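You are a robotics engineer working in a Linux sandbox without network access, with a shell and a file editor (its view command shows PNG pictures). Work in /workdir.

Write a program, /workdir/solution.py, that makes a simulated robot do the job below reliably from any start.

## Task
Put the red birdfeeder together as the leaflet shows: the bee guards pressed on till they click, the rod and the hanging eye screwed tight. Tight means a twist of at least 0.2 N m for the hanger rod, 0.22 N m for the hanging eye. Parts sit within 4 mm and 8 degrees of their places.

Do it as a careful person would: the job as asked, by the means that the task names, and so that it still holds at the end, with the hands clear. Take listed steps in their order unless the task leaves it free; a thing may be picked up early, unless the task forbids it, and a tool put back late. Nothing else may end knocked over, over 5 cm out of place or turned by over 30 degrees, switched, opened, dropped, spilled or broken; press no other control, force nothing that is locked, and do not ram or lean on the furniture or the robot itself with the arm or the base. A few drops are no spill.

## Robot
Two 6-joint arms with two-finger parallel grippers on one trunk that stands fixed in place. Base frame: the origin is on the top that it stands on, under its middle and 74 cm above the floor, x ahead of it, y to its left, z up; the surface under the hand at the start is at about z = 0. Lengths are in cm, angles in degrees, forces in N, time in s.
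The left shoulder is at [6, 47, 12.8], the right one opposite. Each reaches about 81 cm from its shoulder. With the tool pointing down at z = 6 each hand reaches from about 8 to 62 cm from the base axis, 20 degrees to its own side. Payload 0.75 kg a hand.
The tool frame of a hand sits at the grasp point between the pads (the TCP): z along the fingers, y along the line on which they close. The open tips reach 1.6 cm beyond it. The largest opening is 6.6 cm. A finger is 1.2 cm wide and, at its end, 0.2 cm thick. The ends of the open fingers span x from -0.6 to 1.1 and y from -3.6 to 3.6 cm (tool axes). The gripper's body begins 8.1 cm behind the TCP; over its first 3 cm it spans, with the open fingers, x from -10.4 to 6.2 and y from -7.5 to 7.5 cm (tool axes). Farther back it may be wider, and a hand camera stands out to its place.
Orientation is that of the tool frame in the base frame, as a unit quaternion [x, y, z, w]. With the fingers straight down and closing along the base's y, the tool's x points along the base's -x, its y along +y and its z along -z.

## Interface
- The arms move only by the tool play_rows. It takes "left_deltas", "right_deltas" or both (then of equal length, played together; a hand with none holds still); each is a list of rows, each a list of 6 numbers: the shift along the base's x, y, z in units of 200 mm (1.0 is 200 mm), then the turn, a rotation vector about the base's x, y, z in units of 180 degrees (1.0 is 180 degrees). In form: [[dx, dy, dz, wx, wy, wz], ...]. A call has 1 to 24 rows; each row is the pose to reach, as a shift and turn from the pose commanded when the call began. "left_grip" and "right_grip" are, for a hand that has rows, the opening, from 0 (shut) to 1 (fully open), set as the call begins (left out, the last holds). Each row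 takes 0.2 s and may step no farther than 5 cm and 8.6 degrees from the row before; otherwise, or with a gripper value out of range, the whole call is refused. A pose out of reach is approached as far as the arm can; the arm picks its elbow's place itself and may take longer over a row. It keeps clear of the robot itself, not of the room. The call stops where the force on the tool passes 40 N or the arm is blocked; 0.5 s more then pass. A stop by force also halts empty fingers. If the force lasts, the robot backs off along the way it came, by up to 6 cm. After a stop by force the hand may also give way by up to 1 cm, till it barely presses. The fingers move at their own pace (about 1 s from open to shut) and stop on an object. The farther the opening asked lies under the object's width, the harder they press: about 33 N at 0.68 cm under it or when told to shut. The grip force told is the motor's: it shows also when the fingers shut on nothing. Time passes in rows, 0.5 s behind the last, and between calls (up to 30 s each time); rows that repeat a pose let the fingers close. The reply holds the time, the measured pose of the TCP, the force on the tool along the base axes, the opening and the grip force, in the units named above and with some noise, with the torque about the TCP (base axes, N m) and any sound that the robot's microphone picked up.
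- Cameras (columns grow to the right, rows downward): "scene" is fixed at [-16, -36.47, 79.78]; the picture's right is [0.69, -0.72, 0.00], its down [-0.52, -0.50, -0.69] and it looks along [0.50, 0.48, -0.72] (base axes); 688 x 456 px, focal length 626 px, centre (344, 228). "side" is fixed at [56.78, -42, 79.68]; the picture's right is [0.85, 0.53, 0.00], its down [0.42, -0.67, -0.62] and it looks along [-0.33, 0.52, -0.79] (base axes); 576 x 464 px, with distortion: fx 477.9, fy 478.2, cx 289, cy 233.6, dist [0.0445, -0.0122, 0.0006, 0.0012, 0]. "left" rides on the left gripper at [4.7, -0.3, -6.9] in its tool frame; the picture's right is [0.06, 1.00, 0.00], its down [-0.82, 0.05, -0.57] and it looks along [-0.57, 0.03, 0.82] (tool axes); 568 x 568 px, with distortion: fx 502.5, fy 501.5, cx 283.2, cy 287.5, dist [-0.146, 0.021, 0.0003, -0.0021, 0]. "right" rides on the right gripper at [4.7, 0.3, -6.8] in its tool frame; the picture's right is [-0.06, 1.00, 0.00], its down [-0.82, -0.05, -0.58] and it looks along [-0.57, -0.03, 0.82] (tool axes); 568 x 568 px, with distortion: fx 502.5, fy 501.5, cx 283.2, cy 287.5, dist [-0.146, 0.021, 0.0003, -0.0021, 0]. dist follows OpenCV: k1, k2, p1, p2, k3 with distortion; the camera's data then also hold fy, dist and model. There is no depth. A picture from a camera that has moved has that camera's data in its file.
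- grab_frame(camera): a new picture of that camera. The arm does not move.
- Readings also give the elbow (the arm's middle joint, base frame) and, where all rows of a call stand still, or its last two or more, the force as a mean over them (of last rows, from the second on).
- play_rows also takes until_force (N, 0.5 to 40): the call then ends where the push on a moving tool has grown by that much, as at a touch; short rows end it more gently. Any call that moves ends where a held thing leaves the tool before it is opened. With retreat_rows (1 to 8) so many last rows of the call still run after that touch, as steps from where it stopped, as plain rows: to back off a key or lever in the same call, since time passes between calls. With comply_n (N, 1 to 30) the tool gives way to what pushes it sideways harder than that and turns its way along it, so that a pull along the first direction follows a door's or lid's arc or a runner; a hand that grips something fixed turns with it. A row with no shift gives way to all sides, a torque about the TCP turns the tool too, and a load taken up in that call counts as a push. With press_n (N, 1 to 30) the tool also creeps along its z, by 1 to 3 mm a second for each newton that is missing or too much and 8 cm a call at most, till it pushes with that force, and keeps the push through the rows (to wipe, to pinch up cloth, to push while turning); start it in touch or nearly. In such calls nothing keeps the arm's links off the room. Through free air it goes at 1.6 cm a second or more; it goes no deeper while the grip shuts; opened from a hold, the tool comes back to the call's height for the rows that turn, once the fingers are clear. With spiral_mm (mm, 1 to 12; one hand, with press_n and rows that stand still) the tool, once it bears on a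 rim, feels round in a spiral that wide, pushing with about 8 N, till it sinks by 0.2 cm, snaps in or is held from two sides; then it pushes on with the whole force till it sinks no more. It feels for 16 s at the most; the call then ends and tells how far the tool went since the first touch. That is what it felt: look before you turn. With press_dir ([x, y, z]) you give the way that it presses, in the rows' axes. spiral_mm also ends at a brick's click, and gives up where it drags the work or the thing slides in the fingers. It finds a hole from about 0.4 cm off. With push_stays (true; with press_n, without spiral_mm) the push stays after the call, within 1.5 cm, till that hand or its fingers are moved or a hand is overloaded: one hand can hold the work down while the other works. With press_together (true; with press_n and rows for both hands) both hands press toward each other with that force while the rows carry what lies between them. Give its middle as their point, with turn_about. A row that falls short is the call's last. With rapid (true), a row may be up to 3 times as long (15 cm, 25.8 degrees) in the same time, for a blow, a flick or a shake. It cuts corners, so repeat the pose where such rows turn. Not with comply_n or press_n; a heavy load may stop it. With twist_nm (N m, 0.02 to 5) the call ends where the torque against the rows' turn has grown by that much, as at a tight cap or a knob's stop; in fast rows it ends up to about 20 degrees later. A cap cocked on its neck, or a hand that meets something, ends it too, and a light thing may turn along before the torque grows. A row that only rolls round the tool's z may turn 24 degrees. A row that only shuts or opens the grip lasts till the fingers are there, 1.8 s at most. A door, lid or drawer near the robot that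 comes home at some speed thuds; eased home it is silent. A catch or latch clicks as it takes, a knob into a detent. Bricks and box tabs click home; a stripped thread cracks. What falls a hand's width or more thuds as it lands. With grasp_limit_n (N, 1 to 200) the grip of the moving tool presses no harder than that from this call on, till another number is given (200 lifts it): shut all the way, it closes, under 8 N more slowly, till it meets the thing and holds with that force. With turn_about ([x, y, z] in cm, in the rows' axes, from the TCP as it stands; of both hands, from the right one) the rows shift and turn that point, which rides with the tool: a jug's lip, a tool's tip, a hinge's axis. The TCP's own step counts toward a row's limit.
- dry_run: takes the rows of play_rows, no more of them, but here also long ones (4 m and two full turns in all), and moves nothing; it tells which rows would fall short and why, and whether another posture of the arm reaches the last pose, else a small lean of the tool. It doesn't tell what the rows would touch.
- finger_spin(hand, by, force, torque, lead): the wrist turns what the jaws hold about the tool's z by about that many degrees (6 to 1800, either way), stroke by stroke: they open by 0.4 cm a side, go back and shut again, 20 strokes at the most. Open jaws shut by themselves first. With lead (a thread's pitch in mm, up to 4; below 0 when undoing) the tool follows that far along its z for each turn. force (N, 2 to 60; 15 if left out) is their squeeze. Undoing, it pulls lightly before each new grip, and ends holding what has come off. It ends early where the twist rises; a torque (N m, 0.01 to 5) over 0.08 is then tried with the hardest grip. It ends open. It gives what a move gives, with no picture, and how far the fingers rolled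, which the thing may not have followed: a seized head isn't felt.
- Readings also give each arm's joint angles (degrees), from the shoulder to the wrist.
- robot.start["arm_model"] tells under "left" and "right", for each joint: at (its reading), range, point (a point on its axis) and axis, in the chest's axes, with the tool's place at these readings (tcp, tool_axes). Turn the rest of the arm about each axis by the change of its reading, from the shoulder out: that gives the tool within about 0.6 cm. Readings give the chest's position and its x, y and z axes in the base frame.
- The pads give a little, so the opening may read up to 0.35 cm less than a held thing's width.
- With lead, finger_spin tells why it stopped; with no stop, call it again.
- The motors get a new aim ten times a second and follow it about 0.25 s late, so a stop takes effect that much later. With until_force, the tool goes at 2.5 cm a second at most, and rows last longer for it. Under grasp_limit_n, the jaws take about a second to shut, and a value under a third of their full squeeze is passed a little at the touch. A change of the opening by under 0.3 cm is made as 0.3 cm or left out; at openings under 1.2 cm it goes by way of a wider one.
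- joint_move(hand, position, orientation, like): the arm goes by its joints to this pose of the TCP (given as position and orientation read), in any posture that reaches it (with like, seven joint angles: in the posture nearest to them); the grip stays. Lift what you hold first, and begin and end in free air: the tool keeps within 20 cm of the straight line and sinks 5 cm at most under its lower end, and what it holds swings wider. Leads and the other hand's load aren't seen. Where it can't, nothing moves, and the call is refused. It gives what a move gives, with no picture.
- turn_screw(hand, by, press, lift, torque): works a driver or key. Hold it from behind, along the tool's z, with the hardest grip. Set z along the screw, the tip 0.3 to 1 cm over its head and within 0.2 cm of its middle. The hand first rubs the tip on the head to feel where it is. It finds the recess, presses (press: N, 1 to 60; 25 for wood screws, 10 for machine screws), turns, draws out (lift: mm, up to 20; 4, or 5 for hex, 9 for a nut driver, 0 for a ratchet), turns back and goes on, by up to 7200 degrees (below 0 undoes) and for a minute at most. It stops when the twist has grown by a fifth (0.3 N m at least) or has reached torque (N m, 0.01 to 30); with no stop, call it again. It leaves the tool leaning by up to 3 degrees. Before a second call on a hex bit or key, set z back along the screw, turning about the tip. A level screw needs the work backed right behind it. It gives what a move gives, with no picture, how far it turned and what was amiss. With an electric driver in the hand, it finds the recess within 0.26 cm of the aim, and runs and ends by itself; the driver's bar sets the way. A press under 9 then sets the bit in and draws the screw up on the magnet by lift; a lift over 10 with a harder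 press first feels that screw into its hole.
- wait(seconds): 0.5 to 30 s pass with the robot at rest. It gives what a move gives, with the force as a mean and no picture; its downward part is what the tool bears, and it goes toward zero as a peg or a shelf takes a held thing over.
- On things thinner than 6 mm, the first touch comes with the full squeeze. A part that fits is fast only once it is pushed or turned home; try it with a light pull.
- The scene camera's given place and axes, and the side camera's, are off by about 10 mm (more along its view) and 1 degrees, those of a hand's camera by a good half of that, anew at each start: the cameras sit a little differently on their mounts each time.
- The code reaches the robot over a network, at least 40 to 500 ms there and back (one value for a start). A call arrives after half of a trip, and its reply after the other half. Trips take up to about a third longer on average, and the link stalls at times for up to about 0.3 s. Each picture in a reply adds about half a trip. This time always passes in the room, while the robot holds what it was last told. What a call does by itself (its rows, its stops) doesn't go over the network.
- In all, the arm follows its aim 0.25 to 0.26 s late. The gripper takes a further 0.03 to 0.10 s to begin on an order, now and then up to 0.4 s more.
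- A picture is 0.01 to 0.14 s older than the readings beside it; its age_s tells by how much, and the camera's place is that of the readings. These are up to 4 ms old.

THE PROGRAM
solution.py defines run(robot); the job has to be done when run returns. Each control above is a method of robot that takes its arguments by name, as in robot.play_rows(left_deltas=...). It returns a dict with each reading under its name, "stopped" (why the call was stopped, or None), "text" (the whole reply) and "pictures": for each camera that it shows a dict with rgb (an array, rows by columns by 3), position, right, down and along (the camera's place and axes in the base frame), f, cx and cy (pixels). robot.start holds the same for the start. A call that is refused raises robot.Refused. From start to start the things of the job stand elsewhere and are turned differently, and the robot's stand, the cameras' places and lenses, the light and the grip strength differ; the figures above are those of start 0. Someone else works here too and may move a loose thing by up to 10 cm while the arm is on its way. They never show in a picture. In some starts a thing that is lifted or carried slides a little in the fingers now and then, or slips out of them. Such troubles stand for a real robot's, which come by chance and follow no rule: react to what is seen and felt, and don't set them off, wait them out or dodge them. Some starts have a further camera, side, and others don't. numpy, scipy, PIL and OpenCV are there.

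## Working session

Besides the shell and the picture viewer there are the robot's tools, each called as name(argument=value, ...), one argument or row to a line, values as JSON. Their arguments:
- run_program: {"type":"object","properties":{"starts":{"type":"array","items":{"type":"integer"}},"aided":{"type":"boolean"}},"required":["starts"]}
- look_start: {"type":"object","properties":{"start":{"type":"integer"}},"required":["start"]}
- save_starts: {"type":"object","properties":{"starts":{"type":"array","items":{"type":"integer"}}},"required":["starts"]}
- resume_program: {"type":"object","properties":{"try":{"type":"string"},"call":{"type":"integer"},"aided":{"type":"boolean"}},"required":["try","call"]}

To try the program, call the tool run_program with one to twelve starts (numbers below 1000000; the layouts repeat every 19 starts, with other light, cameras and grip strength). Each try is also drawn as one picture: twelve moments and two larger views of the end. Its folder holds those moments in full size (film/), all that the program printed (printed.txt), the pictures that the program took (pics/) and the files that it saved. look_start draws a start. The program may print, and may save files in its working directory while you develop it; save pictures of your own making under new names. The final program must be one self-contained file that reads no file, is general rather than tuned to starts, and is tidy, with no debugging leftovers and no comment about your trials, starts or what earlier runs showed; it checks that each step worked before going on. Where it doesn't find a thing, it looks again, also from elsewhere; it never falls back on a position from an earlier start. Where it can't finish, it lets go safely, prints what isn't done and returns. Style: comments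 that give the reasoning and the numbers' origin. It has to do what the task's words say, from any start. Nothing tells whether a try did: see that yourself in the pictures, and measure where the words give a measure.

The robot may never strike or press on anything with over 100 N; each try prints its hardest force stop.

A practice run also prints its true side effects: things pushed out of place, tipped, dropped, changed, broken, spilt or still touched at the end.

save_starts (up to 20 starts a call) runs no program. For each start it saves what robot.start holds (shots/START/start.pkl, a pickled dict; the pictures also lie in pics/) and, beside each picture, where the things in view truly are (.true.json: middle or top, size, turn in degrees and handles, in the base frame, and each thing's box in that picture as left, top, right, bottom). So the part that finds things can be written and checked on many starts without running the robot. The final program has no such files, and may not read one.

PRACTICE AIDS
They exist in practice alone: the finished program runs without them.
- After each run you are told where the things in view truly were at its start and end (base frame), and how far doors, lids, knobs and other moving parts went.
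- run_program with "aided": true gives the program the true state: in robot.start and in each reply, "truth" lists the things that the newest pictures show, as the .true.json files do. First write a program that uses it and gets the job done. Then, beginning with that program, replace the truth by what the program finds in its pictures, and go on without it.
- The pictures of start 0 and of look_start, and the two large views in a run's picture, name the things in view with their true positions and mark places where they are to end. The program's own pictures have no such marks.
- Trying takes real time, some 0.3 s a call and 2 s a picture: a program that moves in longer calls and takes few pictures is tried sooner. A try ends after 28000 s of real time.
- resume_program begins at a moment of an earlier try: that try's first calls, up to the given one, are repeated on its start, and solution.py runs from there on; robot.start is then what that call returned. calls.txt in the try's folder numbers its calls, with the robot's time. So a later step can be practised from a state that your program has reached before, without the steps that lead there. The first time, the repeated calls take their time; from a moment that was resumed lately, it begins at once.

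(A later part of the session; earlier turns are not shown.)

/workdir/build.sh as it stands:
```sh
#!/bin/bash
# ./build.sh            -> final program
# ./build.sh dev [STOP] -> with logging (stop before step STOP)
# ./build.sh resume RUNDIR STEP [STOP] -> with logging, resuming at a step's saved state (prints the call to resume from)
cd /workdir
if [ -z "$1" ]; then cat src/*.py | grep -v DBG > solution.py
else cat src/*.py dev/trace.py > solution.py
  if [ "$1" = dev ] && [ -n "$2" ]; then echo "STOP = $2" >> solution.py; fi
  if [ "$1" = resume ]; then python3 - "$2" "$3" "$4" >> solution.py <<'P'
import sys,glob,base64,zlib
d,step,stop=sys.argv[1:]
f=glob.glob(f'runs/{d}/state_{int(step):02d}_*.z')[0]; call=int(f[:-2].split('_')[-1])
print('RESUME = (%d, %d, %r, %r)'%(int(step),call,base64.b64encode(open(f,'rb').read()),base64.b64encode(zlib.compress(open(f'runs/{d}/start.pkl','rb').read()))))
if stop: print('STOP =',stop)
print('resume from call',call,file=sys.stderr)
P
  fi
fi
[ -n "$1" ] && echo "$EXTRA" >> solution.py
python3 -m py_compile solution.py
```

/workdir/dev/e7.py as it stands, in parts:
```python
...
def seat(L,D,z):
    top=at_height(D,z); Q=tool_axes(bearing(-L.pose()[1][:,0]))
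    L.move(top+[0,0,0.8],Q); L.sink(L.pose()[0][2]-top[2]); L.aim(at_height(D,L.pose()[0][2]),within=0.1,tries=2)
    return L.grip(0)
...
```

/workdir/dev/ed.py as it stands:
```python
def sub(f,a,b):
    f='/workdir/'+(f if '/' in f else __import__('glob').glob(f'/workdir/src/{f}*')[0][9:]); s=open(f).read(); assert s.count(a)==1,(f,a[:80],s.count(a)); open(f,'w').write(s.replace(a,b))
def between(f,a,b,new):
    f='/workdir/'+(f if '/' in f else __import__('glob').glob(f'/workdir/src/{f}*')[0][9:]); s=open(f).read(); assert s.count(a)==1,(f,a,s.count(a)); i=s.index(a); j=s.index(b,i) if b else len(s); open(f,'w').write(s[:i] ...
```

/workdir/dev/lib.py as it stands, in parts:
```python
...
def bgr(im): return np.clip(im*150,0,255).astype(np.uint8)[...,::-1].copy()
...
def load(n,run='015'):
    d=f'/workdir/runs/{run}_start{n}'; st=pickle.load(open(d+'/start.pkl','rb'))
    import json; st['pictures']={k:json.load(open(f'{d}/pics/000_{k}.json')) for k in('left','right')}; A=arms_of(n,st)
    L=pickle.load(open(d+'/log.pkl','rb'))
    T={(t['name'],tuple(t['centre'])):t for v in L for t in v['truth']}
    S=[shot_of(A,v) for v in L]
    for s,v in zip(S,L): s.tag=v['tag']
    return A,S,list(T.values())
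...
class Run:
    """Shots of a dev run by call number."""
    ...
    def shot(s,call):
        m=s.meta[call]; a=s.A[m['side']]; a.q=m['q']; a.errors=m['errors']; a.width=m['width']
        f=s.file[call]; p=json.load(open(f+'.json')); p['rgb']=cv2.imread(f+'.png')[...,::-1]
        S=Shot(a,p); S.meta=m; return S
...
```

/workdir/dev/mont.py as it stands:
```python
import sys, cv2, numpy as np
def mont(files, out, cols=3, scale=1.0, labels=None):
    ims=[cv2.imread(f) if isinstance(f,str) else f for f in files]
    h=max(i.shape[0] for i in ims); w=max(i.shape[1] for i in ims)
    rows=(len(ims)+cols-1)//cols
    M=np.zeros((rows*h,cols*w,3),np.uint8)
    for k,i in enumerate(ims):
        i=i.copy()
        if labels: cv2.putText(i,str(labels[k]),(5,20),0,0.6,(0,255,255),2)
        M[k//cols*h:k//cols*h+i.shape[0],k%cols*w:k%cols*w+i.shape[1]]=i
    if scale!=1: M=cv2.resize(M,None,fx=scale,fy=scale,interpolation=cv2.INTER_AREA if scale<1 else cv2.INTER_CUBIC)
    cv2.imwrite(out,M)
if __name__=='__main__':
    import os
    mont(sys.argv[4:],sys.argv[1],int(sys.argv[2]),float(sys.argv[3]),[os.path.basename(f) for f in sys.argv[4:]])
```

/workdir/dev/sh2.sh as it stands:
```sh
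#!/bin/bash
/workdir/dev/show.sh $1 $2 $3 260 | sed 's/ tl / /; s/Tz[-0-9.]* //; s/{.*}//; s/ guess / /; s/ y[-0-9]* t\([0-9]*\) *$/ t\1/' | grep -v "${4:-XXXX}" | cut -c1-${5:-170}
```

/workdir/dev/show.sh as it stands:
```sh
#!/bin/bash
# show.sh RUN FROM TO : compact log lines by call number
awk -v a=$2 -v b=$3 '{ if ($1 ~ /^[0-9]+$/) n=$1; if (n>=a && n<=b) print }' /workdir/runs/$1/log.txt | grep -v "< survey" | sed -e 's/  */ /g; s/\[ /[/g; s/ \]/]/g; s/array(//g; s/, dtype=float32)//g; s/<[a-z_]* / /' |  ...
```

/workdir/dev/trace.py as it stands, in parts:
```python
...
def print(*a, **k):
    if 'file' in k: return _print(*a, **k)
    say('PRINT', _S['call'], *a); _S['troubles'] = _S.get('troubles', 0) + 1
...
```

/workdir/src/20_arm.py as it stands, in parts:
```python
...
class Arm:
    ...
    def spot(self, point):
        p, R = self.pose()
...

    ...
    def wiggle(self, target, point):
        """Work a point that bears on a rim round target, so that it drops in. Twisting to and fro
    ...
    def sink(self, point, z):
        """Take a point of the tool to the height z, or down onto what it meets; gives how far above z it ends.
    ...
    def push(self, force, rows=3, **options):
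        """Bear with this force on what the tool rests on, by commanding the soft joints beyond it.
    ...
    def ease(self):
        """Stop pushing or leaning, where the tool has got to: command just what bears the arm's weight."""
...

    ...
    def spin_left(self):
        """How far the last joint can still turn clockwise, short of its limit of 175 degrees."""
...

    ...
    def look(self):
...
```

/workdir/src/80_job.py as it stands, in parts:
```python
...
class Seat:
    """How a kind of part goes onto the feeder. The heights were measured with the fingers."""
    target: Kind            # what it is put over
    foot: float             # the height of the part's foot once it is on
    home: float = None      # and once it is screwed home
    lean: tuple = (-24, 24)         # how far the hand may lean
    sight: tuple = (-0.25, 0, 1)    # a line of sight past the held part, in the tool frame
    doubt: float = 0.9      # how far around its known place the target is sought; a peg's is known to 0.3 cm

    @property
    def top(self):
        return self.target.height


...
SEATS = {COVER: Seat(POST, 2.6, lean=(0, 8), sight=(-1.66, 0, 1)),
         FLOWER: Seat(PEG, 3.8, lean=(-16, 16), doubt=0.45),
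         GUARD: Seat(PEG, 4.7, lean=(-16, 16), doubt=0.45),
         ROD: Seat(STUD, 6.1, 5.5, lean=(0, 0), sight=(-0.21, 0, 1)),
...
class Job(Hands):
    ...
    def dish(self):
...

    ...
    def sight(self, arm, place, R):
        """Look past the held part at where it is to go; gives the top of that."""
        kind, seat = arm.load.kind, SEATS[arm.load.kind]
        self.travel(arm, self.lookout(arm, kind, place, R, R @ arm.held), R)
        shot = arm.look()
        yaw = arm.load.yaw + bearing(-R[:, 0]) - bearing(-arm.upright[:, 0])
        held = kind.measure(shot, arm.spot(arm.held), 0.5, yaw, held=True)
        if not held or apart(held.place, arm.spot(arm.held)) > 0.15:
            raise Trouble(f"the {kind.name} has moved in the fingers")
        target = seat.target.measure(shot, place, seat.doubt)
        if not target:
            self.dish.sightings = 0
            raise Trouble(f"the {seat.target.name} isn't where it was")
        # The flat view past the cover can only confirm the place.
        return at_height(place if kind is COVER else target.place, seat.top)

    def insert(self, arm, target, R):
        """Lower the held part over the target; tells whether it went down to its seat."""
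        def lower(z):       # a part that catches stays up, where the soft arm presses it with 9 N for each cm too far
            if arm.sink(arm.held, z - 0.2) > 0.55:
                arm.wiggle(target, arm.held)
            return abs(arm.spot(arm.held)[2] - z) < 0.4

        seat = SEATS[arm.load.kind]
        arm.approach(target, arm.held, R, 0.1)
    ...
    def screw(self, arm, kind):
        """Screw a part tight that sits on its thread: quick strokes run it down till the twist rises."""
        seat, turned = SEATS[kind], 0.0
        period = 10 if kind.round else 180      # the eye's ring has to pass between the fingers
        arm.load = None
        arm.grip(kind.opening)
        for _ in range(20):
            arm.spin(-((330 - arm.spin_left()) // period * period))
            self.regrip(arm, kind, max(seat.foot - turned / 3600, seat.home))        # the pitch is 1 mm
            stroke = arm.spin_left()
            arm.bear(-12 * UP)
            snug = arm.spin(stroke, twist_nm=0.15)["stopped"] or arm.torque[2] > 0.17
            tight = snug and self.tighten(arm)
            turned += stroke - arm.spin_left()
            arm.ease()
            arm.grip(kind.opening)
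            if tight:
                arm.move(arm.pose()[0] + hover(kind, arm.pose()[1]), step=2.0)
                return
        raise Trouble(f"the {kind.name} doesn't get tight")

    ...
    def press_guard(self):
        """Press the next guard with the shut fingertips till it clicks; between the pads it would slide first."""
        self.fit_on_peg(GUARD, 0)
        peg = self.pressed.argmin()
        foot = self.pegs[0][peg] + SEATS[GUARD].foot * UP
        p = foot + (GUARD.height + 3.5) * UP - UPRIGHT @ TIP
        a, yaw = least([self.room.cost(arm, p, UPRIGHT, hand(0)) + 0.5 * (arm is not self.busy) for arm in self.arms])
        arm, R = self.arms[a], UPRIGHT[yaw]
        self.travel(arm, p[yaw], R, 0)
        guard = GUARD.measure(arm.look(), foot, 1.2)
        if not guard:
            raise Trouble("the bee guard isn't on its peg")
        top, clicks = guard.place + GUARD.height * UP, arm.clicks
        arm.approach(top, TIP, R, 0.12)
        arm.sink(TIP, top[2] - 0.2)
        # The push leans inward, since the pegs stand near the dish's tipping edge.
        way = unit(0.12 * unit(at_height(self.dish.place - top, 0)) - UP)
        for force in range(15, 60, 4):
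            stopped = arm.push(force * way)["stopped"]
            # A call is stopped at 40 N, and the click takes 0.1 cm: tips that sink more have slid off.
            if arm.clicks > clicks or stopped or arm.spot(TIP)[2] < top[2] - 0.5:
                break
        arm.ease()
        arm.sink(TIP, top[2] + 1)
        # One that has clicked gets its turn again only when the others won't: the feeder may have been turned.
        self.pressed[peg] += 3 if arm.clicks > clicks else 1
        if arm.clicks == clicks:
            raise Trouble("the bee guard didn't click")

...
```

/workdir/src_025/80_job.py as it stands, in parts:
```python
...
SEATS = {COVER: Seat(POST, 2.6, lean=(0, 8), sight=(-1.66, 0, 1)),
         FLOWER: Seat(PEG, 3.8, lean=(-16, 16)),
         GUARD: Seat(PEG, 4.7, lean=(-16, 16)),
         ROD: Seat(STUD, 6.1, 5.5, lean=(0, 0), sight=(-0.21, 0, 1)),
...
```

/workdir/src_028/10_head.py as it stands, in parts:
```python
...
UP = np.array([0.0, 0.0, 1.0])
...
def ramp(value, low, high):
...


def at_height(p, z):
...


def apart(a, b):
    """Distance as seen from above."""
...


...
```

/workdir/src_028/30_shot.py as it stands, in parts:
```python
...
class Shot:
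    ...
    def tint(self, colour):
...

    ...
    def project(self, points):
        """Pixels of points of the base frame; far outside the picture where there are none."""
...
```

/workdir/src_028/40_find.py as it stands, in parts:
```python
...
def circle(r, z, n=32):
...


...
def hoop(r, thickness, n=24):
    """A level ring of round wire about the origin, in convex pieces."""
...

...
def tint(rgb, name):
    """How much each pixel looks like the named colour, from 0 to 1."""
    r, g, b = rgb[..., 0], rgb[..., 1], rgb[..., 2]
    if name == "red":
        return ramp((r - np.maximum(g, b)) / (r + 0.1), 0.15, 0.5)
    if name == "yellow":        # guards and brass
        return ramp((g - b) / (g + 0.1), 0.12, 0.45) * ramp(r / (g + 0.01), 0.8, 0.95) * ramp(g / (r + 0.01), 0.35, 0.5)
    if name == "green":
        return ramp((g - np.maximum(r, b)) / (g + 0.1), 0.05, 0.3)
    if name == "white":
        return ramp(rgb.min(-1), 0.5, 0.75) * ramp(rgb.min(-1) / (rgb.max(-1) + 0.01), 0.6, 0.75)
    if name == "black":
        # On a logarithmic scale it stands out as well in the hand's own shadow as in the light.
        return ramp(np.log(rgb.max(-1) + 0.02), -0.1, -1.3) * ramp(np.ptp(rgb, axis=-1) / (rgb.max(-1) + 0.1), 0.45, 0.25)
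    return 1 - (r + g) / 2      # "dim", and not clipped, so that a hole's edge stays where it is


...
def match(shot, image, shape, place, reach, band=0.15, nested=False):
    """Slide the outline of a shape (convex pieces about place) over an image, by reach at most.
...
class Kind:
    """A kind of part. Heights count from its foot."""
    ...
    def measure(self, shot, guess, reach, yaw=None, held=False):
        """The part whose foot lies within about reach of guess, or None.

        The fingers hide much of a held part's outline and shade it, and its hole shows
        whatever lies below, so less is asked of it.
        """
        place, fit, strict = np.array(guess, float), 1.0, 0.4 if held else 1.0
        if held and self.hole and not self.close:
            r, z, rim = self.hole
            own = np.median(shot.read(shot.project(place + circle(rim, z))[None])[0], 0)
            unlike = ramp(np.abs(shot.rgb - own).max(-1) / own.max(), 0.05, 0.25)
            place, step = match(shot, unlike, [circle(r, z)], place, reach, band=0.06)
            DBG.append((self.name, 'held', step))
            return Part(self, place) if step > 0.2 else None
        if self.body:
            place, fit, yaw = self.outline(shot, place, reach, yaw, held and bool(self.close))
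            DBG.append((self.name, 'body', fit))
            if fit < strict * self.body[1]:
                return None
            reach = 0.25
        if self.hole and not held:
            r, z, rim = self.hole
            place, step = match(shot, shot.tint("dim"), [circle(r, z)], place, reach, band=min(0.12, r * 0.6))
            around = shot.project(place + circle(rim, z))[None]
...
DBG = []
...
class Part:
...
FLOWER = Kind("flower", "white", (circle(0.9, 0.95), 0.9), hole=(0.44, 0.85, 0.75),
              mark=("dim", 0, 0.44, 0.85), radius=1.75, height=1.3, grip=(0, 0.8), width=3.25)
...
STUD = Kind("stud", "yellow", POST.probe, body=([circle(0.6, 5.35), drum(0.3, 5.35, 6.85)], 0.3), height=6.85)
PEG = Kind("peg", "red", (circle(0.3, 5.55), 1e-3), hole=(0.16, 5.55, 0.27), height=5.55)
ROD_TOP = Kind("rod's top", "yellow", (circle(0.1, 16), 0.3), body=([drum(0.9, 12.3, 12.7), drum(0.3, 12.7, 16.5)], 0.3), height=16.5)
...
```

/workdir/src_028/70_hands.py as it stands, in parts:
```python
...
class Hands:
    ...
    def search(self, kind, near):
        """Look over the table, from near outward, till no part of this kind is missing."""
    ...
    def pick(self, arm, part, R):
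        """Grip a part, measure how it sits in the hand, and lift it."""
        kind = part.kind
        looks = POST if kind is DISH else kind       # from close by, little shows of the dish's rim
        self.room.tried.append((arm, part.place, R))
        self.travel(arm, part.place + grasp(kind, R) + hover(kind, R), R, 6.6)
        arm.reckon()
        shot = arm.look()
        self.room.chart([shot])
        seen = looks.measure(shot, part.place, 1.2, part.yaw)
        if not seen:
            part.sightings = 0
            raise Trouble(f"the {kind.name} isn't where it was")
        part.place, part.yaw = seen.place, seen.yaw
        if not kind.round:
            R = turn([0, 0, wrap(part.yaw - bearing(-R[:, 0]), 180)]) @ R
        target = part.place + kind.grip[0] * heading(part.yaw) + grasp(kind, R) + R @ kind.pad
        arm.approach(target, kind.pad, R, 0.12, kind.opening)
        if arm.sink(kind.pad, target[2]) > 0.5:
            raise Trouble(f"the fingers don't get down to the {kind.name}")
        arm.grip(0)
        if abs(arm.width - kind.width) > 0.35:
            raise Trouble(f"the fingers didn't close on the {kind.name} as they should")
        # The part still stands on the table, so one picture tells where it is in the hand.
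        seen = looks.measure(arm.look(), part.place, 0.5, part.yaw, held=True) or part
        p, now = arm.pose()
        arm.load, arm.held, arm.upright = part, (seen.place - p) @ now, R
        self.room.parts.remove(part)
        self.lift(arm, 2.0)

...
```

```bash
cd /workdir && dev/sh2.sh 028_start66 364 415 " aim \|travel\|approach\| nod \|MEAS\|inspect" 150 | sed 's/ \[[-0-9. ]*\] y[-0-9]* / /' | head -44;  dev/sh2.sh 028_start68 44 50 " aim \| nod " 330; dev/sh2.sh 028_start70 502 508 " aim \| nod " 200; dev/sh2.sh 028_start77 250 260 "XXX" 170
```

```text
 367 513 l push [28.52 8.05 7.97] F [-2.5 0.4 12.7] w0.00 
 368 514 l push [28.6 8.14 7.92] F [-1.2 1.2 16.3] w0.00 
 369 516 l push [28.61 8.13 7.92] F [-1.9 2. 18.8] w0.00 
 370 518 l push [28.61 8.13 7.91] F [-1.6 0.9 22.4] w0.00 
 371 520 l push [28.62 8.12 7.9] F [-0.6 0.1 29.8] w0.00 
 372 521 l push [28.63 8.13 7.9] F [-3.7 0. 30.] w0.00 
 373 523 l push [28.63 8.13 7.88] F [-2.2 -1. 36.4] w0.00 
 374 524 l push [28.52 8.02 8.01] F [-0.5 -1.5 3.6] w0.00 stops so far: 1, the hardest at 41 N stopped in row 4 (left hand): the force 
 375 525 l ease [28.55 7.95 8.14] F [-0.7 0.3 -1.6] w0.00 stops so far: 1, the hardest at 41 N
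PRINT 378 Trouble: the bee guard didn't click.
> recover 378
 379 529 l ease [28.64 7.72 9.09] F [-0.4 0.5 -1.9] w0.00 stops so far: 1, the hardest at 41 N
 380 530 l grip [28.67 7.66 9.14] F [0.6 0.1 0.1] w2.20 stops so far: 1, the hardest at 41 N
 381 531 l recover [28.72 7.59 10.94] F [-0.5 -0.2 -1.4] w2.20 stops so far: 1, the hardest at 41 N
 391 544 l push [32.31 3.41 7.99] F [-0.2 -0.1 13.2] w0.00 stops so far: 1, the hardest at 41 N
 392 546 l push [32.32 3.4 7.98] F [-0.7 -0.3 16.4] w0.00 stops so far: 1, the hardest at 41 N
 393 547 l push [32.35 3.41 7.97] F [-1.6 -1.9 18.9] w0.00 stops so far: 1, the hardest at 41 N
 394 549 l push [32.38 3.46 7.88] F [-1.8 0.6 20.9] w0.00 stops so far: 1, the hardest at 41 N
 395 551 l push [32.38 3.47 7.87] F [-1.3 -2.4 28.2] w0.00 stops so far: 1, the hardest at 41 N
 396 552 l push [32.36 3.43 7.84] F [-1.1 -3.2 29.7] w0.00 heard: snap stops so far: 1, the hardest at 41 N
 397 554 l ease [32.3 3.4 7.89] F [-0.6 0.2 2.6] w0.00 stops so far: 1, the hardest at 41 N
STEP 17 press_guard call 399 clock 555.9
 406 564 l push [28.34 7.88 7.98] F [-0.9 -0.6 15.5] w0.00 stops so far: 1, the hardest at 41 N
 407 565 l push [28.35 7.87 7.98] F [-2.1 0.9 16.6] w0.00 stops so far: 1, the hardest at 41 N
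 408 567 l push [28.36 7.86 7.97] F [-2.3 1.6 21.3] w0.00 stops so far: 1, the hardest at 41 N
 409 569 l push [28.45 7.93 7.92] F [-2.1 1. 21.9] w0.00 stops so far: 1, the hardest at 41 N
 410 570 l push [28.45 7.92 7.9] F [-1.1 -0.3 29.1] w0.00 stops so far: 1, the hardest at 41 N
 411 572 l push [28.4 7.91 7.84] F [-2.1 -1.3 32.] w0.00 heard: snap stops so far: 1, the hardest at 41 N
 412 573 l ease [28.42 7.98 7.92] F [-2.3 2.5 0.5] w0.00 stops so far: 1, the hardest at 41 N
STEP 18 screw_on call 414 clock 575.5
> pick 414 left rod[46.01 25.3 -0.] lean0
 45 94 l grip [34.06 1.68 4.71] [-0.5 0.3] y-60 F [-0.1 -0.4 2.5] w1.09 
 MEAS 46 pick post held [33.95 1.89 0.] -> [-0.06 -0.03] body:0.68 probe:3.33 T[34. 2. 0.] t0
 47 96 l lift [34.07 1.73 6.32] [-0.8 0.7] y-60 F [1.4 -1.4 -2.4] w1.09 foot [33.9 2. 1.63] T[34. 2. 1.5] t1
> put 47 left [32. 5. 0.] lean0
 48 98 l travel [32.18 4.54 6.43] [1.2 -2.] y-60 F [-0.6 -0.3 0.7] w0.00 foot [32.18 4.58 1.73] T[33.4 3. 0.] y-90 t0 stopped in row 4 (left hand): the held thing left the tool; the commanded pose is now the measured one
PRINT 48 Trouble: the left arm was stopped on its way.
> recover 48
 49 99 l ease [32.24 4.46 6.53] [1.2 -2.] y-60 F [-0.6 -0.5 -2.] w0.00 foot [32.24 4.5 1.83] T[33.4 3. 0.] t0
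 50 100 l grip [32.26 4.43 6.63] [1.3 -2.2] y-60 F [-0.5 -0.9 -2.3] w0.00 foot [32.26 4.46 1.93] T[33.4 3. 0.] t0
 503 746 l lift [44.63 1.09 4.64] [6.5 -6.4] y-46 F [-0.5 -0.2 -1.6] w4.80 foot [44.41 1.34 1.63] T[45.2 1.2 1.6] t0
> sight 503 left [25.63 1.71 0.] lean8
 504 749 l travel [22.09 0.06 20.37] [-0.4 -7.8] y-90 F [3.1 -5.4 2.] w4.80 foot [22.07 0.46 17.37] T[22.8 0.4 17.3] t2
 MEAS 505 sight moat held [22.08 0.45 17.4] -> [0.03 -0.08] held:0.91 T[22.8 0.5 17.3] t1
 MEAS 505 sight rod's top [25.63 1.71 0.] -> None body:0.25 T[28.2 2.8 0.] t0
PRINT 505 Trouble: the rod's top isn't where it was.
> recover 505
 506 751 l ease [22.11 0.01 20.37] [-0.4 -8.1] y-90 F [-0.4 3.8 -1.2] w4.80 foot [22.09 0.39 17.37] T[22.8 0.4 17.4] t1
 507 752 l grip [22.11 -0.01 20.41] [-0.4 -8.1] y-90 F [-2. 3. -1.2] w4.80 foot [22.09 0.37 17.41] T[22.8 0.4 17.4] t1
 508 753 l recover [22.15 -0.08 21.75] [-0.3 -8.2] y-90 F [-2.2 5.5 -2.8] w4.80 foot [22.13 0.3 18.75] T[22.8 0.3 18.7] t1
> put 509 left [14. -6. 0.] lean8
 250 320 r travel [35.56 -12.6 18.58] [-5.6 -5.9] y45 F [-1.8 -4.8 -2.3] w6.58 
 MEAS 251 inspect stud [37.34 -10.53 -0.] -> [-0.02 -0.03] body:0.77 probe:3.33 T[37.4 -10.5 0.] t0
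 inspect ([1, 1, 1, 2, 2]), [('pegs', [0.64, 0.69, 0.67, 0.6 , 0.54], [0., 0., 0., 1., 1.], [0.39, 0.44, 0.33, 1.18, -0.17])])
STEP 10 fit_on_peg call 251 clock 320.4
> pick 251 right bee guard[45.83 -31.94 0.] lean0
 252 323 r travel [46.12 -32.09 7.26] [0.1 -0.1] y15 F [1.5 0.5 1.5] w6.58 
 MEAS 254 pick bee guard [45.83 -31.94 0.] -> [-0.04 0.02] body:0.96 hole:0.74,0.96 probe:2.86 T[46. -31.8 0.] t0
 255 325 r approach [46.43 -31.55 3.91] [1.7 0.8] y15 F [1.2 0.5 0.8] w3.58 
 256 326 r nod [46.17 -31.6 2.76] [0.7 0.5] y15 F [0.2 -0.4 0.6] w3.58 
 257 327 r aim [46.12 -31.81 2.76] [0.4 -0.2] y15 F [0.1 -0.4 0.5] w3.58 
 258 328 r nod [45.98 -31.88 2.47] [-0. -0.4] y15 F [-0.1 -1.1 1.5] w3.58 
 259 329 r grip [45.94 -31.88 2.32] [-0.3 -0.6] y15 F [0. -1.1 0.3] w0.00 
PRINT 259 Trouble: the fingers didn't close on the bee guard as they should.
> recover 259
 260 330 r ease [45.84 -31.94 2.31] [-0.5 -0.8] y15 F [-2.5 -1. 0.5] w0.00 
```

```bash
cd /workdir && python3 - <<'E'
import glob,re
for d in sorted(glob.glob('runs/02[358]_start*')):
    L=[l for l in open(d+'/log.txt') if 'push<press_guard' in l or 'ease<press_guard' in l]
    out=[];cur=[]
    for l in L:
        F=float(re.search(r' F \[([^\]]*)\]',l).group(1).split()[2])
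        if 'push<' in l: cur.append((F,'heard' in l,'stopped in' in l))
        elif cur:
            out.append('%d:%d%s%s'%(15+4*(len(cur)-1),max(c[0] for c in cur),'' if cur[-1][1] else 'x','S' if cur[-1][2] else '')); cur=[]
    if out and max(int(o.split(':')[0]) for o in out)>=35: print(d[5:],*out)
E
```

```text
023_start42 19:15 15:14 19:17 35:33 19:16
023_start46 31:23 35:28 23:19 27:24 31:33
023_start47 27:22 35:31 23:22 31:30 15:13
023_start50 31:33 15:15 27:29 15:12 35:32
023_start51 19:16 23:17 39:34 15:11 23:20
023_start52 15:11 35:29 23:20 23:24 31:29
025_start54 35:29 31:29 35:25 15:13 27:22
025_start56 19:19 15:12 15:11 35:30 31:29
025_start57 35:27 19:16 19:15 27:20 23:19
025_start61 27:26 27:20 27:27 31:32 35:29
025_start62 35:32 39:35 19:14 39:29S 23:19
028_start66 27:25 15:14 19:18 43:36xS 35:29 35:32
028_start67 19:19 23:21 27:27 35:26S 27:23
028_start68 19:19 19:18 27:27 35:36 27:26
028_start69 15:13 15:13 23:17 31:29 39:35S
028_start70 39:35 19:13 31:28 19:16 19:14
028_start71 19:18 43:40 31:29 19:17 23:19
028_start72 39:38 35:31 27:23 27:27 23:18
028_start74 19:16 23:21 23:25 35:34 27:24
028_start76 15:13 23:21 35:29 31:27 19:18
```

```bash
cd /workdir && python3 - <<'E'
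import glob,re,collections
C=collections.Counter(); W=[]
for d in sorted(glob.glob('runs/02[358]_start*')):
    kind=None; cur=None
    for l in open(d+'/log.txt'):
        if l.startswith('> pick'): kind=re.search(r'(left|right) ([a-z ]*)\[',l).group(2)
        if l.startswith('> insert'): cur=[]
        elif cur is not None and l.startswith('< insert'):
            n=sum('wiggle' in x for x in cur); C[kind,n,l.split()[-1]]+=1
            last=cur[-1]; z=float(re.search(r'foot \[([^\]]*)\]',last).group(1).split()[2]); F=float(re.search(r' F \[([^\]]*)\]',last).group(1).split()[2])
            t=re.search(r' t(\d+)',last.split('foot')[1]); 
            if kind in('flower','bee guard'): W.append((kind,n,z,F,int(t.group(1)) if t else -1,d[5:],last.split()[0]))
            cur=None
        elif cur is not None and ' F [' in l: cur.append(l)
for k in sorted(C): print(k,C[k])
import numpy as np
for kind in('flower','bee guard'):
    A=np.array([w[2:5] for w in W if w[0]==kind and w[1]==0]); print(kind,np.percentile(A,[0,5,50,95,100],axis=0).T.round(2).tolist())
    print([w[1:] for w in W if w[0]==kind and w[1]][:14])
E
```

```text
('bee guard', 0, 'True') 149
('bee guard', 1, 'False') 5
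('bee guard', 1, 'True') 25
('cover', 0, 'True') 36
('eye', 0, 'True') 28
('eye', 1, 'False') 1
('eye', 1, 'True') 5
('flower', 0, 'True') 178
('flower', 1, 'False') 1
('flower', 1, 'True') 1
('flower', 2, 'False') 1
('flower', 2, 'True') 1
('moat', 0, 'True') 32
('moat', 1, 'True') 1
('rod', 0, 'True') 29
('rod', 1, 'False') 4
('rod', 1, 'True') 4
flower [[3.58, 3.72, 3.82, 3.89, 4.06], [-0.1, 1.1, 4.6, 9.46, 12.7], [0.0, 0.0, 2.0, 3.0, 6.0]]
[(2, 4.37, 11.2, 72, '023_start45', '165'), (1, 3.97, 7.8, 2, '025_start64', '190'), (1, 4.22, 18.1, 48, '025_start65', '202'), (2, 4.18, 16.5, 66, '028_start75', '169')]
bee guard [[4.52, 4.65, 4.74, 4.8, 4.86], [-0.4, 1.5, 4.7, 10.92, 13.9], [0.0, 0.0, 1.0, 3.0, 10.0]]
[(1, 4.78, 7.4, 1, '023_start42', '286'), (1, 5.43, 11.1, 10, '023_start43', '231'), (1, 4.63, 7.7, 4, '023_start44', '247'), (1, 4.69, 5.2, 0, '023_start45', '277'), (1, 4.76, 4.0, 1, '023_start47', '227'), (1, 4.73, 9.7, 4, '023_start48', '266'), (1, 4.75, 7.1, 5, '023_start48', '288'), (1, 4.75, 1.7, 1, '023_start49', '214'), (1, 4.73, 7.0, 8, '023_start49', '265'), (1, 4.71, 4.8, 1, '023_start51', '209'), (1, 4.67, 6.8, 6, '023_start51', '256'), (1, 4.73, 1.9, 1, '023_start52', '238'), (1, 4.85, 6.5, 1, '025_start54', '215'), (1, 4.73, 0.9, 1, '025_start54', '235')]
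```

```bash
cd /workdir && python3 - <<'E'
import glob,re,numpy as np
for d in sorted(glob.glob('runs/02[58]_start*')):
    out=[];base=[];T=[];free=[]
    for l in open(d+'/log.txt'):
        m=re.search(r'Tz([-0-9.]+) w([0-9.]+)',l)
        if 'spin<screw' in l and 'twist_nm' in l and 'stopped in' not in l and 'twist' not in l.split('}')[-1]: base.append(float(m.group(1)))
        if 'spin<tighten' in l: T.append(float(m.group(1)))
        if l.startswith('< tighten True'):
            out.append('base %.2f..%.2f n%d last %s'%(min(base or [9]),max(base or [9]),len(T),T[-3:])); base=[];T=[]
    print(d[-2:],' | '.join(out))
E
```

```text
54 base 0.03..0.06 n2 last [0.37, 0.45] | base 0.03..0.09 n1 last [0.39]
55 base 0.02..0.11 n5 last [0.14, 0.31, 0.44] | base 0.06..0.09 n2 last [0.37, 0.41]
56 base 0.03..0.07 n2 last [0.27, 0.43] | base 0.02..0.14 n5 last [0.26, 0.33, 0.38]
57 base 0.05..0.19 n2 last [0.38, 0.35] | base 0.02..0.12 n3 last [0.31, 0.34, 0.39]
58 base 0.04..0.09 n1 last [0.48] | base 0.06..0.10 n6 last [0.34, 0.36, 0.43]
59 base 0.05..0.07 n2 last [0.3, 0.4] | base 0.04..0.10 n4 last [0.32, 0.36, 0.42]
60 base 0.03..0.06 n7 last [0.13, 0.15, 0.39] | base 0.04..0.09 n4 last [0.3, 0.36, 0.41]
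61 base 0.05..0.10 n1 last [0.39] | base 0.05..0.10 n4 last [0.33, 0.36, 0.36]
62 base 0.06..0.12 n2 last [0.32, 0.41] | base 0.06..0.15 n6 last [0.31, 0.36, 0.37]
63 
64 base 0.02..0.09 n8 last [0.28, 0.33, 0.45] | base 0.05..0.10 n3 last [0.24, 0.36, 0.43]
65 base 0.02..0.07 n1 last [0.39] | base 0.04..0.13 n5 last [0.31, 0.33, 0.38]
66 base 0.01..0.26 n6 last [0.21, 0.21, 0.4] | base 0.04..0.09 n3 last [0.31, 0.34, 0.39]
67 base 0.04..0.09 n8 last [0.28, 0.29, 0.5] | base 0.03..0.11 n2 last [0.34, 0.37]
68 base 0.05..0.08 n1 last [0.42] | base 0.05..0.10 n3 last [0.36, 0.34, 0.41]
69 base 0.04..0.08 n1 last [0.41] | base 0.04..0.09 n2 last [0.3, 0.4]
70 base 0.02..0.09 n5 last [0.3, 0.35, 0.39] | base 0.04..0.11 n6 last [0.37, 0.33, 0.45]
71 base 0.04..0.10 n8 last [0.3, 0.36, 0.52] | base 0.06..0.12 n4 last [0.27, 0.36, 0.37]
72 base 0.04..0.06 n6 last [0.3, 0.3, 0.49] | base 0.03..0.11 n3 last [0.27, 0.33, 0.41]
73 base 0.04..0.08 n1 last [0.42] | base 0.04..0.10 n4 last [0.32, 0.37, 0.37]
74 base 0.04..0.10 n6 last [0.31, 0.34, 0.38] | base 0.05..0.17 n2 last [0.36, 0.36]
75 
76 base 0.03..0.10 n3 last [0.35, 0.32, 0.41] | base 0.05..0.12 n2 last [0.33, 0.38]
77 base 0.02..0.09 n1 last [0.39] | base 0.04..0.09 n4 last [0.33, 0.36, 0.37]
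```

```bash
cd /workdir/dev && python3 - <<'E'
from ed import *
sub('40','''PEG = Kind("peg", "red", (circle(0.3, 5.55), 1e-3), hole=(0.16, 5.55, 0.27), height=5.55)''',
'''# A peg is known by its black port: neither the red cover nor a held flower's white edge has any of that.
PEG = Kind("peg", "black", (circle(0.05, 5.55), 0.3), body=([circle(0.16, 5.55)], 0.2), height=5.55)''')
sub('80','''    doubt: float = 0.9      # how far around its known place the target is sought; a peg's is known to 0.3 cm
''','')
sub('80','3.8, lean=(-16, 16), doubt=0.45)','3.8, lean=(-16, 16))')
sub('80','4.7, lean=(-16, 16), doubt=0.45)','4.7, lean=(-16, 16))')
sub('80','seat.target.measure(shot, place, seat.doubt)','seat.target.measure(shot, place, 0.6 if seat.target is PEG else 0.9)')
sub('80','''        def lower(z):       # a part that catches stays up, where the soft arm presses it with 9 N for each cm too far
            if arm.sink(arm.held, z - 0.2) > 0.55:
                arm.wiggle(target, arm.held)
''','''        def lower(z):
            # A part that catches stays up, where the soft arm presses it with 9 N for each cm too far.
            # It is then worked in, except for a wide flower, which would only tip between the fingers.
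            if arm.sink(arm.held, z - 0.2) > 0.55 and arm.load.kind is not FLOWER:
                arm.wiggle(target, arm.held)
''')
sub('80','''        for force in range(15, 60, 4):
            stopped = arm.push(force * way)["stopped"]
            # A call is stopped at 40 N, and the click takes 0.1 cm: tips that sink more have slid off.
''','''        # A call is stopped once 40 N are passed, so a guard that has held out gets larger steps.
        for force in range(15, 60, 4 if self.pressed[peg] == 0 else 10):
            stopped = arm.push(force * way, rows=1)["stopped"]
            # The click takes 0.1 cm: tips that sink more have slid off.
''')
sub('80','''            turned += stroke - arm.spin_left()
            arm.ease()
''','''            turned += stroke - arm.spin_left()
            self.dish.place = at_height(arm.spot(kind.pad), 0)      # a feeder that turns along also drifts
            arm.ease()
''')
E
grep -n "rows=" ../src/*.py; cd /workdir; for s in 74 76 68; do grep -B1 "has moved" runs/028_start$s/log.txt | grep MEAS | cut -c1-160; done; dev/sh2.sh 028_start74 62 112 " aim \| nod \|recover\|ease" 150 | sed 's/ \[[-0-9. ]*\] y[-0-9]* / /' | head -50
```

```text
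../src/20_arm.py:287:    def push(self, force, rows=3, **options):
../src/80_job.py:329:            stopped = arm.push(force * way, rows=1)["stopped"]
  MEAS 77 sight<mount flower held guess [25.11 11.45  8.32] -> None  held:0.16 T[24.8 11.4  8.3] y-128 t0
  MEAS 106 sight<mount flower held guess [25.1  11.42  8.09] -> None  held:0.15 T[24.8 11.4  8. ] y-69 t1
  MEAS 84 sight<mount flower held guess [22.98 18.47  7.97] -> [0.56 0.14]  held:0.58 T[23.6 18.5  7.9] y-99 t2
  MEAS 185 sight<mount flower held guess [29.25  9.35  8.13] -> [0.11 0.12]  held:0.22 T[29.2  9.3  8.2] y-169 t1
 63 136 l travel [36.13 44.59 25.] F [-0.2 -0.1 -2.4] w6.60 
 64 139 r travel [43.47 -17.54 6.55] F [-3.2 -2.2 -0.2] w6.60 
 MEAS 66 pick flower [42.09 -17.44 0.] -> [0.03 0.05] hole:0.71,0.96 probe:1.11 T[41.9 -17.4 0.] t0
 67 142 r approach [43.38 -17.04 3.52] F [4. 3.3 -0.9] w5.50 
 72 149 r grip [42.74 -17.42 2.11] F [-0.1 0.1 2.9] w3.28 
 MEAS 73 pick flower held [42.13 -17.39 0.] -> [0.01 0.06] held:0.81 T[41.9 -17.4 0.] t0
 74 151 r lift [42.72 -17.46 3.7] F [-0.5 -0.5 -1.9] w3.28 foot [42.11 -17.4 1.57] T[41.9 -17.4 1.6] t1
> sight 74 right [27.38 12.59 -0.] lean-16
 76 160 r travel [24.67 10.91 10.45] F [-0.3 1. 1.6] w3.28 foot [25.14 11.29 8.32] T[24.8 11.4 8.3] t0
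 MEAS 77 sight flower held [25.11 11.45 8.32] -> None held:0.16 T[24.8 11.4 8.3] t0
PRINT 77 Trouble: the flower has moved in the fingers.
 79 163 r grip [24.68 10.9 10.94] F [-2.1 -7.4 -1.7] w3.28 foot [25.16 11.28 8.81] T[24.8 11.4 8.8] t0
> put 81 right [22. 2. 0.] lean-16
 83 174 r travel [22.79 2.4 4.3] F [1.8 6.2 -0.1] w3.28 foot [22.27 2.71 2.17] T[22. 2.6 2.1] t3
> inspect 88 left
 89 186 r travel [35.95 -44.59 25.01] F [-3. 0.1 -2.4] w6.58 
 90 189 l travel [29.15 16.55 18.59] F [-2. 4.5 -1.4] w6.60 
 MEAS 91 inspect stud [28.84 17.37 -0.] -> [0.09 0.1] body:0.64 probe:3.33 T[28.6 17.4 0.] t0
 inspect ([0, 0, 0, 0, 0]), [('pegs', [-0.01, -0.01, -0.01, 0. , 0.01], [0., 0., 0., 0., 0.], [0.3 , 0.33, 0.29, 0.25, 0.31])])
> pick 91 right flower[30.04 -20.19 0.] lean-16
 92 193 l travel [36.05 44.59 25.13] F [-0.8 0.2 -1.4] w6.60 
 93 196 r travel [30.83 -18.98 6.67] F [-1.7 -1.5 0.1] w6.58 
 MEAS 95 pick flower [30.04 -20.19 0.] -> [0.01 0.03] hole:0.68,0.97 probe:1.11 T[29.8 -20.2 0.] t0
 96 200 r approach [30.95 -19.39 3.35] F [-0.3 0.1 0.8] w5.47 
 101 206 r grip [30.45 -19.85 1.98] F [0.7 1.3 4.8] w3.26 
 MEAS 102 pick flower held [30.05 -20.16 0.] -> [-0. 0.02] held:0.80 T[29.8 -20.2 0.] t0
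 103 208 r lift [30.62 -19.7 3.94] F [-1.1 0. -2.] w3.26 foot [30.14 -20.03 1.99] T[30. -20. 2.] t0
> sight 103 right [27.47 12.69 -0.] lean-16
 105 216 r travel [24.68 10.93 10.03] F [-2.4 -7. -1.3] w3.26 foot [25.12 11.28 8.08] T[24.8 11.4 8.] t1
 MEAS 106 sight flower held [25.1 11.42 8.09] -> None held:0.15 T[24.8 11.4 8.] t1
PRINT 106 Trouble: the flower has moved in the fingers.
 108 219 r grip [24.72 10.99 10.47] F [-1.7 -4.7 -0.8] w3.26 foot [25.16 11.34 8.51] T[24.8 11.4 8.5] t1
> put 110 right [18. 6. 0.] lean-16
 112 230 r travel [18.51 6.15 4.02] F [2. 6.3 -0.5] w3.26 foot [18.08 6.56 2.07] T[17.8 6.5 2.] t2
```

```bash
cd /workdir/dev && cat > t70.py <<'E'
from lib import *
ims=[]
for run,c in (('028_start74',73),('028_start74',77),('028_start74',106),('028_start68',185),('028_start76',84)):
    r=Run(run); S=r.shot(c); k,guess,reach,yaw,held=r.meta[c]['meas'][0]
    im=cv2.resize(bgr(S.rgb),None,fx=1.4,fy=1.4,interpolation=cv2.INTER_CUBIC)
    px=S.project(guess+circle(.44,.85))*1.4; cv2.polylines(im,[px.astype(np.int32)],True,(255,255,0),1)
    m=px.mean(0).astype(int); ims.append(im[m[1]-190:m[1]+190,m[0]-190:m[0]+190])
cv2.imwrite('/tmp/a.png',np.hstack(ims))
E
OMP_NUM_THREADS=1 python3 t70.py; cd ..; cat runs/02[358]_start*/log.txt | grep "MEAS.*sight<mount flower held" | sed 's/.*held:\([0-9.]*\).*/\1/' | sort -n | awk '{a[NR]=$1} END{print NR; for(i=1;i<=16;i++) printf "%s ", a[i]; print a[int(NR/2)]}'
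```

```text
189
0.15 0.16 0.22 0.24 0.30 0.36 0.36 0.37 0.38 0.39 0.40 0.41 0.42 0.43 0.44 0.45 0.69
```

View /tmp/a.png

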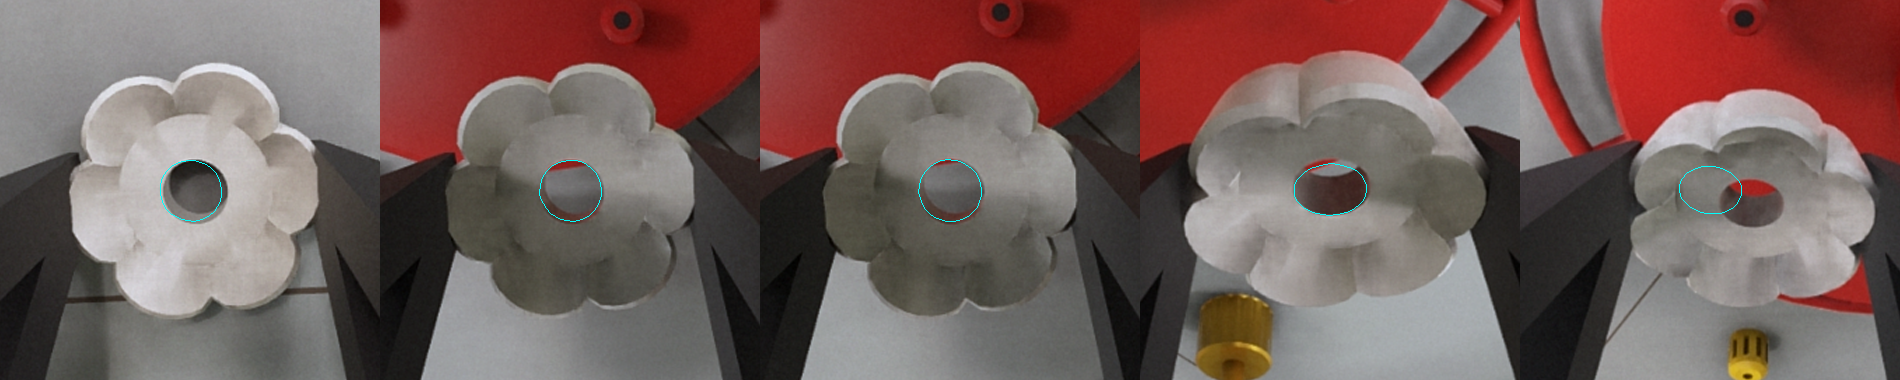

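```bash
cd /workdir/dev && cat > t71.py <<'E'
from lib import *
import lib
G=vars(lib); rows=[]
def edge(S,K,place,reach,k,hi,th):
    r,z,_=K.hole
    rgb=cv2.GaussianBlur(S.rgb,(0,0),1)
    e=cv2.morphologyEx(rgb,cv2.MORPH_GRADIENT,np.ones((k,k))).max(-1)/(rgb.max(-1)+0.1)
    return match(S,ramp(e,0.04,hi),[p+z*UP for p in hoop(r,th)],place,reach,band=0.12)
for d in sorted(glob.glob('/workdir/runs/02[58]_start*')):
    r=Run(d.split('/')[-1])
    for c,m in r.meta.items():
        for (k,guess,reach,yaw,held) in m.get('meas',[]):
            if not held or k not in('FLOWER','COVER','MOAT'): continue
            S=r.shot(c); K=G[k]; DBG.clear(); a=K.measure(S,guess,reach,yaw,True); s0=DBG[0][2]
            b,s1=edge(S,K,guess,reach,5,0.25,0.09)
            rows.append((d[-2:],c,k,m['tag'][:4],apart(a.place,guess) if a else -1,s0,apart(b,guess),s1,apart(a.place,b) if a else -1))
for k in('FLOWER','COVER','MOAT'):
  for t in('pick','sigh'):
    A=np.array([r[4:] for r in rows if r[2]==k and r[3]==t]); print(k,t,len(A),np.percentile(A,[0,5,50,95,100],axis=0).T.round(2).tolist())
for r in rows:
    if r[8]>0.1 or r[8]<0 or (r[3]=='sigh' and r[6]>0.1) : print(r[:4],np.array(r[4:]))
E
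OMP_NUM_THREADS=1 python3 t71.py | head -40
```

```text
FLOWER pick 137 [[0.0, 0.02, 0.07, 0.17, 0.37], [0.25, 0.52, 0.71, 0.83, 0.85], [0.0, 0.02, 0.08, 0.18, 0.63], [0.66, 0.76, 0.86, 0.98, 1.01], [0.0, 0.0, 0.01, 0.03, 0.64]]
FLOWER sigh 126 [[-1.0, 0.01, 0.02, 0.08, 0.58], [0.15, 0.36, 0.69, 0.8, 0.83], [0.0, 0.0, 0.02, 0.05, 0.61], [0.35, 0.72, 0.87, 0.94, 1.0], [-1.0, 0.0, 0.01, 0.05, 1.03]]
COVER pick 26 [[0.02, 0.02, 0.06, 0.18, 0.2], [0.36, 0.43, 0.72, 0.85, 0.91], [0.02, 0.02, 0.06, 0.17, 0.2], [0.52, 0.69, 0.85, 0.97, 0.99], [0.0, 0.0, 0.01, 0.02, 0.06]]
COVER sigh 24 [[0.01, 0.01, 0.03, 0.07, 0.08], [0.48, 0.55, 0.66, 0.74, 0.75], [0.01, 0.01, 0.03, 0.08, 0.08], [0.56, 0.63, 0.81, 0.96, 0.99], [0.0, 0.0, 0.01, 0.02, 0.04]]
MOAT pick 25 [[0.0, 0.02, 0.06, 0.14, 0.2], [0.67, 0.73, 0.86, 0.91, 0.92], [0.0, 0.02, 0.06, 0.14, 0.2], [0.79, 0.85, 0.94, 1.02, 1.03], [0.0, 0.0, 0.01, 0.01, 0.02]]
MOAT sigh 23 [[0.01, 0.02, 0.05, 0.1, 0.14], [0.65, 0.7, 0.8, 0.92, 0.94], [0.01, 0.01, 0.04, 0.1, 0.13], [0.71, 0.74, 0.91, 0.97, 0.98], [0.0, 0.0, 0.0, 0.01, 0.02]]
('54', 522, 'MOAT', 'sigh') [0.14 0.65 0.13 0.87 0.01]
('57', 509, 'MOAT', 'sigh') [0.1  0.81 0.1  0.94 0.  ]
('65', 206, 'FLOWER', 'sigh') [0.46 0.24 0.61 0.35 1.03]
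('68', 185, 'FLOWER', 'sigh') [0.16 0.22 0.04 0.85 0.2 ]
('69', 82, 'FLOWER', 'sigh') [0.15 0.61 0.13 0.63 0.04]
('74', 77, 'FLOWER', 'sigh') [-1.    0.16  0.03  0.75 -1.  ]
('74', 106, 'FLOWER', 'sigh') [-1.    0.15  0.03  0.73 -1.  ]
('76', 81, 'FLOWER', 'pick') [0.05 0.25 0.63 0.77 0.64]
('76', 84, 'FLOWER', 'sigh') [0.58 0.58 0.61 0.85 0.04]
```

```bash
cd /workdir/dev && python3 - <<'E'
from ed import *
between('40','''        The fingers hide much of a held part's outline''','''        if self.body:
            place, fit''','''        The fingers hide much of a held part's outline and shade it, so less is asked of it.
        Its hole shows whatever lies below, so any edge there counts, dark or bright.
        """
        place, fit, strict = np.array(guess, float), 1.0, 0.4 if held else 1.0
        if held and self.hole and not self.close:
            r, z, _ = self.hole
            place, step = match(shot, shot.tint("edge"), [piece + z * UP for piece in hoop(r, 0.09)], place, reach, 0.12)
            DBG.append((self.name, 'held', step))
            return Part(self, place) if step > 0.45 else None
''')
sub('40','''    return 1 - (r + g) / 2      # "dim"''','''    if name == "edge":
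        rgb = cv2.GaussianBlur(rgb, (0, 0), 1)
        return ramp(cv2.morphologyEx(rgb, cv2.MORPH_GRADIENT, np.ones((5, 5))).max(-1) / (rgb.max(-1) + 0.1), 0.04, 0.25)
    return 1 - (r + g) / 2      # "dim"''')
sub('70','looks.measure(arm.look(), part.place, 0.5, part.yaw, held=True)','looks.measure(arm.look(), part.place, 0.7, part.yaw, held=True)')
E
cat > t72.py <<'E'
from lib import *
import lib
G=vars(lib); rows={}
for d in sorted(glob.glob('/workdir/runs/02[58]_start*')):
    r=Run(d.split('/')[-1])
    for c,m in r.meta.items():
        for (k,guess,reach,yaw,held) in m.get('meas',[]):
            if not held or not m['tag'].startswith('pick'): continue
            S=r.shot(c); K=G[k]; a=K.measure(S,guess,0.5,yaw,True); b=K.measure(S,guess,0.7,yaw,True)
            x=apart(a.place,b.place) if a and b else -1
            rows.setdefault(k,[]).append(x)
            if x<0 or x>0.03: print(d[-2:],c,k,x,a is None,b is None)
print({k:len(v) for k,v in rows.items()})
E
OMP_NUM_THREADS=1 python3 t72.py; cd ..
```

```text
{'POST': 9, 'COVER': 26, 'FLOWER': 137, 'GUARD': 131, 'ROD': 24, 'MOAT': 25, 'LYING_EYE': 29, 'EYE': 23}
```

```bash
cd /workdir && grep -H "left the tool" runs/0[12]*_start*/log.txt | sed 's/runs\///; s/\/log.txt//; s/ tl .* foot / foot /; s/(left hand).*//; s/(right hand).*//' | cut -c1-190; echo; for r in 020 023 025 028; do grep -h "^PRINT" runs/${r}_start*/log.txt | grep -v "put together\|Not done" | sed 's/PRINT [0-9]* //'; done | sort | uniq -c | sort -rn
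```

```text
018_start28:  361 538 l travel<sight [34.17 25.41 10.7 ] foot [34.   25.51  7.8 ] T[34.7 30.1  0. ] y75 t0  stopped in row 7 
020_start31:  499 708 r lift<pick [ 41.93 -20.89   3.75] foot [ 41.62 -22.21   1.68] T[ 41.5 -21.9  -0.3] y171 t90  stops so far: 1, the hardest at 40 N stopped in row 3 
023_start43:  517 822 r lift<pick [ 42.83 -17.86   3.8 ] foot [ 41.96 -16.87   2.12] T[ 42.9 -17.5  -0.9] y47 t105  stopped in row 3 
023_start52:  516 875 r travel<put [43.08 -6.26  4.04] foot [45.33 -3.21  3.27] T[43.8 -5.4  0. ] y-27 t90  stopped in row 1 
026_start30:  157 234 r lift<drop [ 51.74 -25.13  10.28] foot [ 51.46 -25.32   8.24] T[ 51.5 -18.   -0.3] y42 t18  stopped in row 7 
028_start68:  48 98 l travel<put [32.18  4.54  6.43] foot [32.18  4.58  1.73] T[33.4  3.   0. ] y-90 t0  stopped in row 4 

     15 Trouble: no flower is to be seen.
     10 Trouble: the flower isn't where it was.
     10 Trouble: the bee guard isn't where it was.
      8 Trouble: no peg is ready for a bee guard.
      7 Trouble: the flower has moved in the fingers.
      5 Trouble: the fingers don't get down to the bee guard.
      3 Trouble: the bee guard has moved in the fingers.
      2 Trouble: the rod has moved in the fingers.
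      2 Trouble: the flower isn't on its peg.
      2 Trouble: the fingers didn't close on the bee guard as they should.
      2 Trouble: the eye isn't where it was.
      2 Trouble: the eye has moved in the fingers.
      2 Trouble: the eye didn't come along.
      1 Trouble: the rod's top isn't where it was.
      1 Trouble: the right arm was stopped on its way.
      1 Trouble: the peg isn't where it was.
      1 Trouble: the left arm was stopped on its way.
      1 Trouble: the bee guard isn't on its peg.
      1 Trouble: the bee guard didn't click.
```

```bash
cd /workdir && (cd dev; OMP_NUM_THREADS=1 python3 mock.py 7 | cut -c1-200); EXTRA="LIMIT=1700; TROUBLES=10" ./build.sh dev; rm -rf src_029; cp -r src src_029
```

```text
Traceback (most recent call last):
  File "/workdir/dev/mock.py", line 69, in <module>
    try: lib.run(types.SimpleNamespace(start=pickle.load(open(f'/workdir/shots/{N}/start.pkl','rb')),Refused=Refused))
         ~~~~~~~^^^^^^^^^^^^^^^^^^^^^^^^^^^^^^^^^^^^^^^^^^^^^^^^^^^^^^^^^^^^^^^^^^^^^^^^^^^^^^^^^^^^^^^^^^^^^^^^^^^^^^
  File "SRC", line 1616, in run
  File "/workdir/dev/mock.py", line 60, in persist
    try: step(*a); return True
         ~~~~^^^^
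  File "SRC", line 1545, in press_guard
TypeError: <lambda>() got an unexpected keyword argument 'rows'
```

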